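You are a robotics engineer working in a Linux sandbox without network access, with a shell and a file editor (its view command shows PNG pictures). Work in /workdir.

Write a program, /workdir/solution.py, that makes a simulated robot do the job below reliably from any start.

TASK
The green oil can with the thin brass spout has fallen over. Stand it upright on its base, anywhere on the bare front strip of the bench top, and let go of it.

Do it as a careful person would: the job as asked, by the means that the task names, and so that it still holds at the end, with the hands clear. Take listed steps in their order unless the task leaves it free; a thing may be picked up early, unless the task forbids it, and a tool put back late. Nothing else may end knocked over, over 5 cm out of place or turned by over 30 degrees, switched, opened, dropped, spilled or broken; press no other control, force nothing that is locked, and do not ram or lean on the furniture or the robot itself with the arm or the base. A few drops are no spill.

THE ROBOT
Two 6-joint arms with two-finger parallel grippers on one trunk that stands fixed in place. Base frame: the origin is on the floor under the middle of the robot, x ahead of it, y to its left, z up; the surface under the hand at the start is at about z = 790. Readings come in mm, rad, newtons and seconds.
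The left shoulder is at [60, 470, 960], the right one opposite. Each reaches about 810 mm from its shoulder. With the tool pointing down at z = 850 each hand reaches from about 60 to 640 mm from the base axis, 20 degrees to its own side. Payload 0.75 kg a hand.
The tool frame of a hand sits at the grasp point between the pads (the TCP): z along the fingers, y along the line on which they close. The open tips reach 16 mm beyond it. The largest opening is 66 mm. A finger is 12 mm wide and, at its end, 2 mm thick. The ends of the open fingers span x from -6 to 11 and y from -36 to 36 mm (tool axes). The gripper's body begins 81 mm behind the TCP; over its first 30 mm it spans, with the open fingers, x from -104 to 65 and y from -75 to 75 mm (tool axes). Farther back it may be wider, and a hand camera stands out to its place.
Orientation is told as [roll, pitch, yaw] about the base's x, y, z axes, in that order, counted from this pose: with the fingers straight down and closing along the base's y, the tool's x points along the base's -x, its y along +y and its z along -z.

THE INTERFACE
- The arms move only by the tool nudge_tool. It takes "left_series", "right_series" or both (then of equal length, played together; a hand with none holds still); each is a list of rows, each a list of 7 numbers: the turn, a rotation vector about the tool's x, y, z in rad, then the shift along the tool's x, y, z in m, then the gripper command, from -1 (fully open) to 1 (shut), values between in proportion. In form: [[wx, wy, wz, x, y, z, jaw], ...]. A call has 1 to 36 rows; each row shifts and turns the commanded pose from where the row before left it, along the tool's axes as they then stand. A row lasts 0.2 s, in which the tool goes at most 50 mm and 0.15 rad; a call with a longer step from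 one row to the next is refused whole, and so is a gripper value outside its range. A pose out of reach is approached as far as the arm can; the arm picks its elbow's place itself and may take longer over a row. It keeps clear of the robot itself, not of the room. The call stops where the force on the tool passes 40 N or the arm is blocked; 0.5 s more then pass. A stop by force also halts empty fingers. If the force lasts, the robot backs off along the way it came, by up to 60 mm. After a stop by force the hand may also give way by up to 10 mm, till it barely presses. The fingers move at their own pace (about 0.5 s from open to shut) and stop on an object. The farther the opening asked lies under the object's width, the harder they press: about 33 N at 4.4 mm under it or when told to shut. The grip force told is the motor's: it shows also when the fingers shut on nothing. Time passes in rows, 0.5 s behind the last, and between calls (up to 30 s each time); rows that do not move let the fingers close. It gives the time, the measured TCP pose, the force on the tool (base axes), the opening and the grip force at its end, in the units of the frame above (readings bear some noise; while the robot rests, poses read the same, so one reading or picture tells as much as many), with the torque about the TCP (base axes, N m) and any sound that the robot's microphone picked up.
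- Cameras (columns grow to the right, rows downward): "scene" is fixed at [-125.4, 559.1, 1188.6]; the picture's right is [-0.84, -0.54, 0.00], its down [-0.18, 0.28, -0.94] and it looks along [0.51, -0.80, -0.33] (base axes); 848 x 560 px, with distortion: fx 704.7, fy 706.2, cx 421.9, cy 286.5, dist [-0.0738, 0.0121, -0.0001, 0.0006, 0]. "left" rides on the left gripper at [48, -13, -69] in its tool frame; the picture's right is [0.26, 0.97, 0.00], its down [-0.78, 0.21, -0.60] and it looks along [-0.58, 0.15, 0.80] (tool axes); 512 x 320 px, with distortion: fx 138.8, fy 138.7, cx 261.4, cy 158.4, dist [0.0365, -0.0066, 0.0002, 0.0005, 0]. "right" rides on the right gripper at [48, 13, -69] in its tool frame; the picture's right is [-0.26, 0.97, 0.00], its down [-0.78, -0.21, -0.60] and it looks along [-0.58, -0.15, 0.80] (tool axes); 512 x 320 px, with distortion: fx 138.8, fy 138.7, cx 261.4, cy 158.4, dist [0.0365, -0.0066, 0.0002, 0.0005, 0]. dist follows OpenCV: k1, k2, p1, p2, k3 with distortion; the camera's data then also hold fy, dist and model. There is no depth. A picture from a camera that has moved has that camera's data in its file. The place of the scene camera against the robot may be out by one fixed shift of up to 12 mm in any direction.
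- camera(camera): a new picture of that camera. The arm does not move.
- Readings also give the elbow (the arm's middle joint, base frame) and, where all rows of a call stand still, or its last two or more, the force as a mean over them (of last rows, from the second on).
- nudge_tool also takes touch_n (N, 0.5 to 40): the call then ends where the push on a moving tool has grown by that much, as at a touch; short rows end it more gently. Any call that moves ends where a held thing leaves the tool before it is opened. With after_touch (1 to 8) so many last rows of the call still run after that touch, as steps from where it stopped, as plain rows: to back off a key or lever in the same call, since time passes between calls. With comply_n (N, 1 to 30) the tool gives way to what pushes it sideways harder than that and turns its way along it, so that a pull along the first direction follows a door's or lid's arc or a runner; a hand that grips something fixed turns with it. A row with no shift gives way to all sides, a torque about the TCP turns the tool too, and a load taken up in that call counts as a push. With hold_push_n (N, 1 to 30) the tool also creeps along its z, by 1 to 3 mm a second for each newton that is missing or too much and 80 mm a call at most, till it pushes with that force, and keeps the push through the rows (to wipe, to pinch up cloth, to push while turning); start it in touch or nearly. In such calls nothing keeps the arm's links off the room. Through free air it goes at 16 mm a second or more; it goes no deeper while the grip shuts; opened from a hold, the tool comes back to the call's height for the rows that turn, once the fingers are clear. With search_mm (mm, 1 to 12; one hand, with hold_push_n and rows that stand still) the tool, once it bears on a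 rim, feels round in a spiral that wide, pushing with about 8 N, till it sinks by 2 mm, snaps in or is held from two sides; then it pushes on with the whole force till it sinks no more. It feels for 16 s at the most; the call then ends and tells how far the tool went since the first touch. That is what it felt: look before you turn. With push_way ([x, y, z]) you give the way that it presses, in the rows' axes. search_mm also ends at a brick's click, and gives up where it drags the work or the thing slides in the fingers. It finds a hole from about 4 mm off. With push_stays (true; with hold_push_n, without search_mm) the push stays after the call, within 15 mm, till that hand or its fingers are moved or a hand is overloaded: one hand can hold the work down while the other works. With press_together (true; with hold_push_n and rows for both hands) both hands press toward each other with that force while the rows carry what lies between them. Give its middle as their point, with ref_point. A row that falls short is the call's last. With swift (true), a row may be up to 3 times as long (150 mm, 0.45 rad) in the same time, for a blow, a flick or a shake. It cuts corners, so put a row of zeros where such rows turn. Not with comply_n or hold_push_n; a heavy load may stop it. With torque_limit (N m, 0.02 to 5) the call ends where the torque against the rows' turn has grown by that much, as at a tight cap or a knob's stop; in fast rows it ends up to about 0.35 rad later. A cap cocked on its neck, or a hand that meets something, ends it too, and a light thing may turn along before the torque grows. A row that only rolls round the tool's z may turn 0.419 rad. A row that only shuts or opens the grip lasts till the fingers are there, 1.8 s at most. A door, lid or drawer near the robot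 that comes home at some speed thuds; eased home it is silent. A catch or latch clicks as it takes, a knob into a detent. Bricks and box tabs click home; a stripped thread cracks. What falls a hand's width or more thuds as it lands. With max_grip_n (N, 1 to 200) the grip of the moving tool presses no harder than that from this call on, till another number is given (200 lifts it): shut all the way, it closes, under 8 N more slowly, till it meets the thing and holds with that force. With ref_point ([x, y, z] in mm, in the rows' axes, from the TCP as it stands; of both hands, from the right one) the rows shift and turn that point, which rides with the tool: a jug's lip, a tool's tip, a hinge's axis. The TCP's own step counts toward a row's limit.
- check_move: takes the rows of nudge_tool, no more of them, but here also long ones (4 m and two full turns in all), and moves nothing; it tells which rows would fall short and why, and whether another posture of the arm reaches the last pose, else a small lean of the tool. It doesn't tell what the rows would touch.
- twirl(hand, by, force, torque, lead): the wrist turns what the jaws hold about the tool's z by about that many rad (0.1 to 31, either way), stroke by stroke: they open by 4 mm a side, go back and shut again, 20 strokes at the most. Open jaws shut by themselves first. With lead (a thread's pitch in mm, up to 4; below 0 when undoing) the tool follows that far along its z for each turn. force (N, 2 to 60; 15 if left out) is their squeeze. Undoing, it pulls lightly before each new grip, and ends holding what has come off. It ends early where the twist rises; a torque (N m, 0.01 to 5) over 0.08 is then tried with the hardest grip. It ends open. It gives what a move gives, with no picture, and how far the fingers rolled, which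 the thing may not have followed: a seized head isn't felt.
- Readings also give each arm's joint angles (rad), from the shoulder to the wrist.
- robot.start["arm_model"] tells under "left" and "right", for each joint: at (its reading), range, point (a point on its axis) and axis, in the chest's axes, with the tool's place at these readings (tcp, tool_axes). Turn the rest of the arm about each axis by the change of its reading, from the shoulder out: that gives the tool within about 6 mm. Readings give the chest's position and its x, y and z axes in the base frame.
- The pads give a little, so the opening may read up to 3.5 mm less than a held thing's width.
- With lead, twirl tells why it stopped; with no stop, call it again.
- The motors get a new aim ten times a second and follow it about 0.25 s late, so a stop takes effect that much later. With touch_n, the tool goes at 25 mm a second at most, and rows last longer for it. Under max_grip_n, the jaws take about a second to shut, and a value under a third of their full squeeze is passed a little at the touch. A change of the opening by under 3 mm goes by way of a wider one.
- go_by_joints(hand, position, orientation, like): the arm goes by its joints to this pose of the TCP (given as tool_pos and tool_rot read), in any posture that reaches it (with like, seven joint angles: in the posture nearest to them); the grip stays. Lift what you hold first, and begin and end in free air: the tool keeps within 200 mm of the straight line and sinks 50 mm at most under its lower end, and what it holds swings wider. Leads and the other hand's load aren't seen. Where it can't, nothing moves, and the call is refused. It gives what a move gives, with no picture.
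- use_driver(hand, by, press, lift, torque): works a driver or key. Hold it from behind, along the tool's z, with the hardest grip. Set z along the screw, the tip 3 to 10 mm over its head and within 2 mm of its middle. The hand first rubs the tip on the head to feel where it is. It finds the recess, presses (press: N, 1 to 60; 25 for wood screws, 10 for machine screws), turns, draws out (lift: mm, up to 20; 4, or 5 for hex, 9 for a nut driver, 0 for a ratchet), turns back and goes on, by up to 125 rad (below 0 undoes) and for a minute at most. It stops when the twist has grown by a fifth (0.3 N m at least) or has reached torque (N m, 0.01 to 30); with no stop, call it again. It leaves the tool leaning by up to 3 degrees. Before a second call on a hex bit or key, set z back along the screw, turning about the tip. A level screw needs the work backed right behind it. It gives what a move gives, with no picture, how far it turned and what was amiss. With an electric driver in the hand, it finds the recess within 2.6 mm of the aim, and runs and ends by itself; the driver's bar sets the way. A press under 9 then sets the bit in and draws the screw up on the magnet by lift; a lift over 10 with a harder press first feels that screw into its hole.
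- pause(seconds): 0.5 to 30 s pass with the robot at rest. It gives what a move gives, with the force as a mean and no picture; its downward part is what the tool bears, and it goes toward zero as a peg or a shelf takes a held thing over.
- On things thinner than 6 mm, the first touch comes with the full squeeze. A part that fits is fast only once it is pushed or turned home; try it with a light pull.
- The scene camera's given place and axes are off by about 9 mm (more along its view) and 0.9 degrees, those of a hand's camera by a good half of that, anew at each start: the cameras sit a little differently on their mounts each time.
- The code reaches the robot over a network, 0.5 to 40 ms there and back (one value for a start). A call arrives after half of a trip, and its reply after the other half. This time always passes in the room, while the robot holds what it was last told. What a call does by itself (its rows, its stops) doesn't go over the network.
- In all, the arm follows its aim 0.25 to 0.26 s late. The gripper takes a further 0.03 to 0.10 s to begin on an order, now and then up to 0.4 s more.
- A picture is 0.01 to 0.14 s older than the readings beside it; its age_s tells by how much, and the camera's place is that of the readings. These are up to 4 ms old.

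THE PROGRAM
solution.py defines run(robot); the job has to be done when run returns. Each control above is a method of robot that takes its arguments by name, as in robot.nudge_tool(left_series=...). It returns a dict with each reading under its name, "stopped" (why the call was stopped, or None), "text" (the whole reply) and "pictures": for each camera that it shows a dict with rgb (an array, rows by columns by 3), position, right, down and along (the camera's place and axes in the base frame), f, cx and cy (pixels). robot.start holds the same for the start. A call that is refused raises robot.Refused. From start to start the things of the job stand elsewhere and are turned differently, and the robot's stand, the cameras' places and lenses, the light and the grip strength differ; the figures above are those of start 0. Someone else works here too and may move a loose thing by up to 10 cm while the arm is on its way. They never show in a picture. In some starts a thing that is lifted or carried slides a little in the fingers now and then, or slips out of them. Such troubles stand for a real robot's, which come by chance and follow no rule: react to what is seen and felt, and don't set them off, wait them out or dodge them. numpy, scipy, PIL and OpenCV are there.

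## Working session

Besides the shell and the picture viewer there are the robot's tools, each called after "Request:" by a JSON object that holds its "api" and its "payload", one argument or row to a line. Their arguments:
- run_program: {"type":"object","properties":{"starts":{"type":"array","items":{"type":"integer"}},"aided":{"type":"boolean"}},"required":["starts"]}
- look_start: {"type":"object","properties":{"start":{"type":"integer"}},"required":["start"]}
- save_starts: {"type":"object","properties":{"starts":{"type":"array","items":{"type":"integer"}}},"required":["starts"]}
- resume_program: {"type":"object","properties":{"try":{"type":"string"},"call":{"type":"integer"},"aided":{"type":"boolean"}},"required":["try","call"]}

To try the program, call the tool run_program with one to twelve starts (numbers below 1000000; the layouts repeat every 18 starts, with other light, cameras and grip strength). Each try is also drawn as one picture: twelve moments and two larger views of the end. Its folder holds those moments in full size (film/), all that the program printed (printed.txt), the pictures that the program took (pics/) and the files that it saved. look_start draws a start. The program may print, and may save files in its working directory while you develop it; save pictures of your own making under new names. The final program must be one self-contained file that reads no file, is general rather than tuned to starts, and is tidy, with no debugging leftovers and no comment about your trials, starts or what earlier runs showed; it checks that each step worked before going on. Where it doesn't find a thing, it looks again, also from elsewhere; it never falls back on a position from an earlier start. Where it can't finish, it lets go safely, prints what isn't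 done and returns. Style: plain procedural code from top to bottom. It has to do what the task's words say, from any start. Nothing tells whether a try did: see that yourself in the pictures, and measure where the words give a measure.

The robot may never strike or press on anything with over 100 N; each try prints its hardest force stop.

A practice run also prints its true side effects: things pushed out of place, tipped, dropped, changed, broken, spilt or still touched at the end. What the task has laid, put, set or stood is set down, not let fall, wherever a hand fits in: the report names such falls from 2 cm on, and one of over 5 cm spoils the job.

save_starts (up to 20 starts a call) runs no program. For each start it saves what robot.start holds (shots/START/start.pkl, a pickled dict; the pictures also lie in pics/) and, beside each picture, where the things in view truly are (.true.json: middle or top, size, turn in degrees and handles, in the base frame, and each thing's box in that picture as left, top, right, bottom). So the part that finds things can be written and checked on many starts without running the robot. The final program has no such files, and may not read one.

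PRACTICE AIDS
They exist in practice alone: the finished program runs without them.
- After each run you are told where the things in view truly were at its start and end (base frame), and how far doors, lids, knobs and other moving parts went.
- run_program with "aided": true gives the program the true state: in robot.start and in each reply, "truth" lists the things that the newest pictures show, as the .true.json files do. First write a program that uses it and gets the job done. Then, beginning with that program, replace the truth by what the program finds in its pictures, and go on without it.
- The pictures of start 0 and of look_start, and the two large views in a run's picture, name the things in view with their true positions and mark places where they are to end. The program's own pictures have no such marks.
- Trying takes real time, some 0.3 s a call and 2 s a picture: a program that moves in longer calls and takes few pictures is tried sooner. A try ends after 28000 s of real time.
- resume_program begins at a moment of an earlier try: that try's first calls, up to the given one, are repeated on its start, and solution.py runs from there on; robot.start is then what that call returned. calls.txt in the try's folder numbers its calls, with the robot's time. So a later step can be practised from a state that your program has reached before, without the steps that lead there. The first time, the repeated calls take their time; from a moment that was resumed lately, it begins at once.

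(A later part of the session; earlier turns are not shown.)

Request:
{"api": "run_program", "payload": {
  "starts": [216,217,219,221,223,229]
}}

```text
start 216: the program ran to its end; ended at 57 s after 38 calls; force stops 0; side effects: none; picture: runs/022_start216/film.png
truly, at the start (base frame, mm): oil can middle [292.0, 140.0, 832.0], turned -82.0 degrees; assembly bench front strip top [360.0, -130.0, 790.0], turned -90.0 degrees; marker pen middle [360.0, -90.0, 799.0], turned -90.0 degrees; cap feed button middle [540.0, -195.0, 840.0], slid to -0.0 (shut 0.0, open 4.0); spring feed button middle [540.0, -247.0, 840.0], slid to -0.0 (shut 0.0, open 4.0); test button middle [540.0, -299.0, 840.0], slid to -0.0 (shut 0.0, open 4.0); belt switch middle [603.0, -195.0, 849.0], turned to 0.0 degrees (shut -50.0, open 50.0); reset button middle [540.0, -351.0, 840.0], slid to -0.0 (shut 0.0, open 4.0); air valve middle [603.0, -259.0, 849.0], turned to 90.0 degrees (shut 0.0, open 90.0)
truly, at the end (base frame, mm): oil can middle [323.0, 117.0, 883.0], turned 11.0 degrees; assembly bench front strip top [360.0, -130.0, 790.0], turned -90.0 degrees; marker pen middle [360.0, -90.0, 799.0], turned -90.0 degrees; fallen cylinder cap middle [666.0, 238.0, 795.0], turned -70.0 degrees; spring feed button middle [540.0, -247.0, 840.0], slid to -0.0 (shut 0.0, open 4.0); wide-bore cylinder body middle [772.0, 305.0, 829.0], turned -75.0 degrees; spring shuttle middle [805.0, 86.0, 810.0], slid to 0.0 (shut 0.0, open 69.0)
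truly, parts that move: cap feed button slides from 0 (shut) to 4 (open) mm: -0 at the start, -0 to -0 on the way, -0 at the end; spring feed button slides from 0 (shut) to 4 (open) mm: -0 at the start, -0 to -0 on the way, -0 at the end; test button slides from 0 (shut) to 4 (open) mm: -0 at the start, -0 to -0 on the way, -0 at the end; belt switch turns from -50 (shut) to 50 (open) degrees: 0 at the start, 0 to 0 on the way, 0 at the end; reset button slides from 0 (shut) to 4 (open) mm: -0 at the start, -0 to -0 on the way, -0 at the end; air valve turns from 0 (shut) to 90 (open) degrees: 90 at the start, 90 to 90 on the way, 90 at the end; main switch turns from 0 (shut) to 90 (open) degrees: 90 at the start, 90 to 90 on the way, 90 at the end; emergency stop slides from 0 (shut) to 8 (open) mm: 0 at the start, 0 to 0 on the way, 0 at the end
The oil can stands on the front strip.

start 217: the program ran to its end; ended at 67 s after 47 calls; force stops 0; side effects: none; picture: runs/022_start217/film.png
truly, at the start (base frame, mm): oil can middle [292.0, 140.0, 832.0], turned -82.0 degrees; assembly bench front strip top [360.0, -130.0, 790.0], turned -90.0 degrees; cap feed button middle [540.0, -195.0, 840.0], slid to -0.0 (shut 0.0, open 4.0); spring feed button middle [540.0, -247.0, 840.0], slid to -0.0 (shut 0.0, open 4.0); marker pen middle [360.0, -34.0, 799.0], turned -90.0 degrees; test button middle [540.0, -299.0, 840.0], slid to -0.0 (shut 0.0, open 4.0); belt switch middle [603.0, -195.0, 849.0], turned to 0.0 degrees (shut -50.0, open 50.0); air valve middle [603.0, -259.0, 849.0], turned to 90.0 degrees (shut 0.0, open 90.0); reset button middle [540.0, -351.0, 840.0], slid to -0.0 (shut 0.0, open 4.0); main switch middle [603.0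, -323.0, 849.0], turned to 90.0 degrees (shut 0.0, open 90.0); emergency stop middle [598.0, -403.0, 862.0], slid to 0.0 (shut 0.0, open 8.0); fallen cylinder cap middle [666.0, 238.0, 795.0], turned -70.0 degrees; tester guard lid middle [724.0, -320.0, 849.0], turned to -0.0 degrees (shut 0.0, open 100.0); wide-bore cylinder body middle [603.0, -501.0, 806.0], turned 51.0 degrees; wide-bore cylinder body middle [772.0, 305.0, 829.0], turned -75.0 degrees
truly, at the end (base frame, mm): oil can middle [319.0, 109.0, 883.0], turned 32.0 degrees; assembly bench front strip top [360.0, -130.0, 790.0], turned -90.0 degrees; marker pen middle [360.0, -34.0, 799.0], turned -90.0 degrees; fallen cylinder cap middle [666.0, 238.0, 795.0], turned -70.0 degrees; cap feed button middle [540.0, -195.0, 840.0], slid to -0.0 (shut 0.0, open 4.0); spring feed button middle [540.0, -247.0, 840.0], slid to -0.0 (shut 0.0, open 4.0); wide-bore cylinder body middle [772.0, 305.0, 829.0], turned -75.0 degrees
truly, parts that move: cap feed button slides from 0 (shut) to 4 (open) mm: -0 at the start, -0 to -0 on the way, -0 at the end; spring feed button slides from 0 (shut) to 4 (open) mm: -0 at the start, -0 to -0 on the way, -0 at the end; test button slides from 0 (shut) to 4 (open) mm: -0 at the start, -0 to -0 on the way, -0 at the end; belt switch turns from -50 (shut) to 50 (open) degrees: 0 at the start, 0 to 0 on the way, 0 at the end; air valve turns from 0 (shut) to 90 (open) degrees: 90 at the start, 90 to 90 on the way, 90 at the end; reset button slides from 0 (shut) to 4 (open) mm: -0 at the start, -0 to -0 on the way, -0 at the end; main switch turns from 0 (shut) to 90 (open) degrees: 90 at the start, 90 to 90 on the way, 90 at the end; emergency stop slides from 0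 (shut) to 8 (open) mm: 0 at the start, 0 to 0 on the way, 0 at the end
The oil can stands on the front strip.

start 219: the program ran to its end; ended at 63 s after 40 calls; force stops 0; side effects: none; picture: runs/022_start219/film.png
truly, at the start (base frame, mm): oil can middle [292.0, 90.0, 832.0], turned -82.0 degrees; assembly bench front strip top [360.0, -180.0, 790.0], turned -90.0 degrees; marker pen middle [282.0, -182.0, 799.0], turned -90.0 degrees; cap feed button middle [540.0, -245.0, 840.0], slid to -0.0 (shut 0.0, open 4.0); spring feed button middle [540.0, -297.0, 840.0], slid to -0.0 (shut 0.0, open 4.0); test button middle [540.0, -349.0, 840.0], slid to -0.0 (shut 0.0, open 4.0); belt switch middle [603.0, -245.0, 849.0], turned to 0.0 degrees (shut -50.0, open 50.0); air valve middle [603.0, -309.0, 849.0], turned to 90.0 degrees (shut 0.0, open 90.0); main switch middle [603.0, -373.0, 849.0], turned to 90.0 degrees (shut 0.0, open 90.0); emergency stop middle [598.0, -453.0, 862.0], slid to 0.0 (shut 0.0, open 8.0); fallen cylinder cap middle [666.0, 188.0, 795.0], turned -70.0 degrees; tester guard lid middle [724.0, -370.0, 849.0], turned to -0.0 degrees (shut 0.0, open 100.0); wide-bore cylinder body middle [547.0, -552.0, 806.0], turned -90.0 degrees
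truly, at the end (base frame, mm): oil can middle [367.0, 91.0, 883.0], turned -152.0 degrees; assembly bench front strip top [360.0, -180.0, 790.0], turned -90.0 degrees; marker pen middle [282.0, -182.0, 799.0], turned -90.0 degrees; belt switch middle [603.0, -245.0, 849.0], turned to 0.0 degrees (shut -50.0, open 50.0); air valve middle [603.0, -309.0, 849.0], turned to 90.0 degrees (shut 0.0, open 90.0); fallen cylinder cap middle [666.0, 188.0, 795.0], turned -70.0 degrees
truly, parts that move: cap feed button slides from 0 (shut) to 4 (open) mm: -0 at the start, -0 to -0 on the way, -0 at the end; spring feed button slides from 0 (shut) to 4 (open) mm: -0 at the start, -0 to -0 on the way, -0 at the end; test button slides from 0 (shut) to 4 (open) mm: -0 at the start, -0 to -0 on the way, -0 at the end; belt switch turns from -50 (shut) to 50 (open) degrees: 0 at the start, 0 to 0 on the way, 0 at the end; air valve turns from 0 (shut) to 90 (open) degrees: 90 at the start, 90 to 90 on the way, 90 at the end; main switch turns from 0 (shut) to 90 (open) degrees: 90 at the start, 90 to 90 on the way, 90 at the end; emergency stop slides from 0 (shut) to 8 (open) mm: 0 at the start, 0 to 0 on the way, 0 at the end; tester guard lid turns from 0 (shut) to 100 (open) degrees: -0 at the start, -0 to -0 on the way, -0 at the end
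The oil can stands on the front strip.

start 221: the program ran to its end; ended at 72 s after 42 calls; force stops 1, the hardest at 40 N; side effects: none; picture: runs/022_start221/film.png
truly, at the start (base frame, mm): oil can middle [342.0, 90.0, 832.0], turned -82.0 degrees; assembly bench front strip top [410.0, -180.0, 790.0], turned -90.0 degrees; marker pen middle [410.0, -358.0, 799.0], turned -90.0 degrees; cap feed button middle [590.0, -245.0, 840.0], slid to -0.0 (shut 0.0, open 4.0); spring feed button middle [590.0, -297.0, 840.0], slid to -0.0 (shut 0.0, open 4.0); test button middle [590.0, -349.0, 840.0], slid to -0.0 (shut 0.0, open 4.0); reset button middle [590.0, -401.0, 840.0], slid to -0.0 (shut 0.0, open 4.0); belt switch middle [653.0, -245.0, 849.0], turned to 0.0 degrees (shut -50.0, open 50.0); air valve middle [653.0, -309.0, 849.0], turned to 90.0 degrees (shut 0.0, open 90.0); main switch middle [653.0, -373.0, 849.0], turned to 90.0 degrees (shut 0.0, open 90.0); emergency stop middle [648.0, -453.0, 862.0], slid to 0.0 (shut 0.0, open 8.0); tester guard lid middle [774.0, -370.0, 849.0], turned to -0.0 degrees (shut 0.0, open 100.0)
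truly, at the end (base frame, mm): oil can middle [438.0, 94.0, 883.0], turned -155.0 degrees; assembly bench front strip top [410.0, -180.0, 790.0], turned -90.0 degrees; belt switch middle [653.0, -245.0, 849.0], turned to 0.0 degrees (shut -50.0, open 50.0); marker pen middle [410.0, -358.0, 799.0], turned -90.0 degrees; air valve middle [653.0, -309.0, 849.0], turned to 90.0 degrees (shut 0.0, open 90.0); fallen cylinder cap middle [716.0, 188.0, 795.0], turned -70.0 degrees
truly, parts that move: cap feed button slides from 0 (shut) to 4 (open) mm: -0 at the start, -0 to -0 on the way, -0 at the end; spring feed button slides from 0 (shut) to 4 (open) mm: -0 at the start, -0 to -0 on the way, -0 at the end; test button slides from 0 (shut) to 4 (open) mm: -0 at the start, -0 to -0 on the way, -0 at the end; reset button slides from 0 (shut) to 4 (open) mm: -0 at the start, -0 to -0 on the way, -0 at the end; belt switch turns from -50 (shut) to 50 (open) degrees: 0 at the start, 0 to 0 on the way, 0 at the end; air valve turns from 0 (shut) to 90 (open) degrees: 90 at the start, 90 to 90 on the way, 90 at the end; main switch turns from 0 (shut) to 90 (open) degrees: 90 at the start, 90 to 90 on the way, 90 at the end; emergency stop slides from 0 (shut) to 8 (open) mm: 0 at the start, 0 to 0 on the way, 0 at the end
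The oil can stands on the front strip.

start 223: the program ran to its end; ended at 81 s after 48 calls; force stops 0; side effects: none; picture: runs/022_start223/film.png
truly, at the start (base frame, mm): oil can middle [339.0, 176.0, 799.0], turned -86.0 degrees; assembly bench front strip top [410.0, -130.0, 790.0], turned -90.0 degrees; marker pen middle [410.0, -50.0, 799.0], turned -89.0 degrees; cap feed button middle [590.0, -195.0, 840.0], slid to -0.0 (shut 0.0, open 4.0); spring feed button middle [590.0, -247.0, 840.0], slid to -0.0 (shut 0.0, open 4.0); test button middle [590.0, -299.0, 840.0], slid to -0.0 (shut 0.0, open 4.0); belt switch middle [653.0, -195.0, 849.0], turned to 0.0 degrees (shut -50.0, open 50.0); air valve middle [653.0, -259.0, 849.0], turned to 90.0 degrees (shut 0.0, open 90.0); main switch middle [653.0, -323.0, 849.0], turned to 90.0 degrees (shut 0.0, open 90.0); fallen cylinder cap middle [717.0, 238.0, 795.0], turned -70.0 degrees
truly, at the end (base frame, mm): oil can middle [387.0, 133.0, 883.0], turned 18.0 degrees; assembly bench front strip top [410.0, -130.0, 790.0], turned -90.0 degrees; marker pen middle [410.0, -50.0, 799.0], turned -89.0 degrees; fallen cylinder cap middle [717.0, 238.0, 795.0], turned -70.0 degrees; cap feed button middle [590.0, -195.0, 840.0], slid to -0.0 (shut 0.0, open 4.0); wide-bore cylinder body middle [823.0, 305.0, 829.0], turned -75.0 degrees; belt switch middle [653.0, -195.0, 849.0], turned to 0.0 degrees (shut -50.0, open 50.0); spring shuttle middle [855.0, 86.0, 810.0], slid to 0.0 (shut 0.0, open 69.0)
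truly, parts that move: cap feed button slides from 0 (shut) to 4 (open) mm: -0 at the start, -0 to -0 on the way, -0 at the end; spring feed button slides from 0 (shut) to 4 (open) mm: -0 at the start, -0 to -0 on the way, -0 at the end; test button slides from 0 (shut) to 4 (open) mm: -0 at the start, -0 to -0 on the way, -0 at the end; belt switch turns from -50 (shut) to 50 (open) degrees: 0 at the start, 0 to 0 on the way, 0 at the end; air valve turns from 0 (shut) to 90 (open) degrees: 90 at the start, 90 to 90 on the way, 90 at the end; main switch turns from 0 (shut) to 90 (open) degrees: 90 at the start, 90 to 90 on the way, 90 at the end; reset button slides from 0 (shut) to 4 (open) mm: -0 at the start, -0 to -0 on the way, -0 at the end; emergency stop slides from 0 (shut) to 8 (open) mm: 0 at the start, 0 to 0 on the way, 0 at the end
The oil can stands on the front strip.

start 229: the program ran to its end; ended at 54 s after 35 calls; force stops 0; side effects: none; picture: runs/022_start229/film.png
truly, at the start (base frame, mm): oil can middle [347.0, 136.0, 832.0], turned -95.0 degrees; assembly bench front strip top [410.0, -130.0, 790.0], turned -90.0 degrees; marker pen middle [429.0, -106.0, 799.0], turned -95.0 degrees; cap feed button middle [590.0, -195.0, 840.0], slid to -0.0 (shut 0.0, open 4.0); spring feed button middle [590.0, -247.0, 840.0], slid to -0.0 (shut 0.0, open 4.0); test button middle [590.0, -299.0, 840.0], slid to -0.0 (shut 0.0, open 4.0); reset button middle [590.0, -351.0, 840.0], slid to -0.0 (shut 0.0, open 4.0); belt switch middle [653.0, -195.0, 849.0], turned to 0.0 degrees (shut -50.0, open 50.0); air valve middle [653.0, -259.0, 849.0], turned to 90.0 degrees (shut 0.0, open 90.0); main switch middle [653.0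, -323.0, 849.0], turned to 90.0 degrees (shut 0.0, open 90.0)
truly, at the end (base frame, mm): oil can middle [393.0, 99.0, 883.0], turned 12.0 degrees; assembly bench front strip top [410.0, -130.0, 790.0], turned -90.0 degrees; marker pen middle [429.0, -106.0, 799.0], turned -95.0 degrees; fallen cylinder cap middle [717.0, 238.0, 795.0], turned -70.0 degrees; spring feed button middle [590.0, -247.0, 840.0], slid to -0.0 (shut 0.0, open 4.0); wide-bore cylinder body middle [823.0, 305.0, 829.0], turned -75.0 degrees; coil spring middle [855.0, 127.0, 819.0], turned -90.0 degrees; spring shuttle middle [855.0, 86.0, 810.0], slid to 0.0 (shut 0.0, open 69.0)
truly, parts that move: cap feed button slides from 0 (shut) to 4 (open) mm: -0 at the start, -0 to -0 on the way, -0 at the end; spring feed button slides from 0 (shut) to 4 (open) mm: -0 at the start, -0 to -0 on the way, -0 at the end; test button slides from 0 (shut) to 4 (open) mm: -0 at the start, -0 to -0 on the way, -0 at the end; reset button slides from 0 (shut) to 4 (open) mm: -0 at the start, -0 to -0 on the way, -0 at the end; belt switch turns from -50 (shut) to 50 (open) degrees: 0 at the start, 0 to 0 on the way, 0 at the end; air valve turns from 0 (shut) to 90 (open) degrees: 90 at the start, 90 to 90 on the way, 90 at the end; main switch turns from 0 (shut) to 90 (open) degrees: 90 at the start, 90 to 90 on the way, 90 at the end; emergency stop slides from 0 (shut) to 8 (open) mm: 0 at the start, 0 to 0 on the way, 0 at the end
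The oil can stands on the front strip.
```

```bash
cd /workdir/runs/022_start221; cut -c1-170 calls.txt | sed -n 1,45p; ls film pics | head -60 | tr '\n' ' '
```

```text
1 4.5 s nudge_tool
2 6.5 s nudge_tool
3 6.5 s camera
4 18.7 s nudge_tool
5 23.5 s nudge_tool
6 23.6 s camera
7 26.3 s nudge_tool
8 26.3 s camera
9 27.8 s nudge_tool
10 27.8 s camera
11 29.4 s nudge_tool
12 29.4 s camera
13 31.3 s nudge_tool
14 32.7 s nudge_tool
15 34.8 s nudge_tool
16 36.5 s nudge_tool
17 41.3 s nudge_tool
18 44.5 s nudge_tool
19 44.5 s camera
20 44.5 s camera
21 50.5 s nudge_tool
22 51.6 s nudge_tool
23 54.4 s nudge_tool
24 54.4 s camera
25 54.4 s camera
26 56.4 s nudge_tool
27 57.1 s nudge_tool
28 57.8 s nudge_tool
29 58.6 s nudge_tool
30 59.3 s nudge_tool
31 60.0 s nudge_tool
32 60.8 s nudge_tool
33 61.5 s nudge_tool
34 62.2 s nudge_tool
35 62.9 s nudge_tool
36 63.7 s nudge_tool
37 64.6 s nudge_tool
38 65.9 s nudge_tool
39 70.3 s nudge_tool
40 72.0 s nudge_tool
41 72.0 s camera
42 72.0 s camera
film: 00_0s.png 01_6s.png 02_19s.png 03_31s.png 04_37s.png 05_44s.png 06_45s.png 07_50s.png 08_54s.png 09_66s.png 10_72s.png 11_72s.png  pics: 000_left.json 000_left.png 000_right.json 000_right.png 000_scene.json 000_scene.png 004_left.json 004_left.png 008_right.json 008_right.png 011_right.json 011_right.png 013_right.json 013_right.png 015_right.json 015_right.png 025_left.json 025_left.png 026_scene.json 026_scene.png 031_left.json 031_left.png 032_scene.json 032_scene.png 051_left.json 051_left.png 052_right.json 052_right.png 
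```

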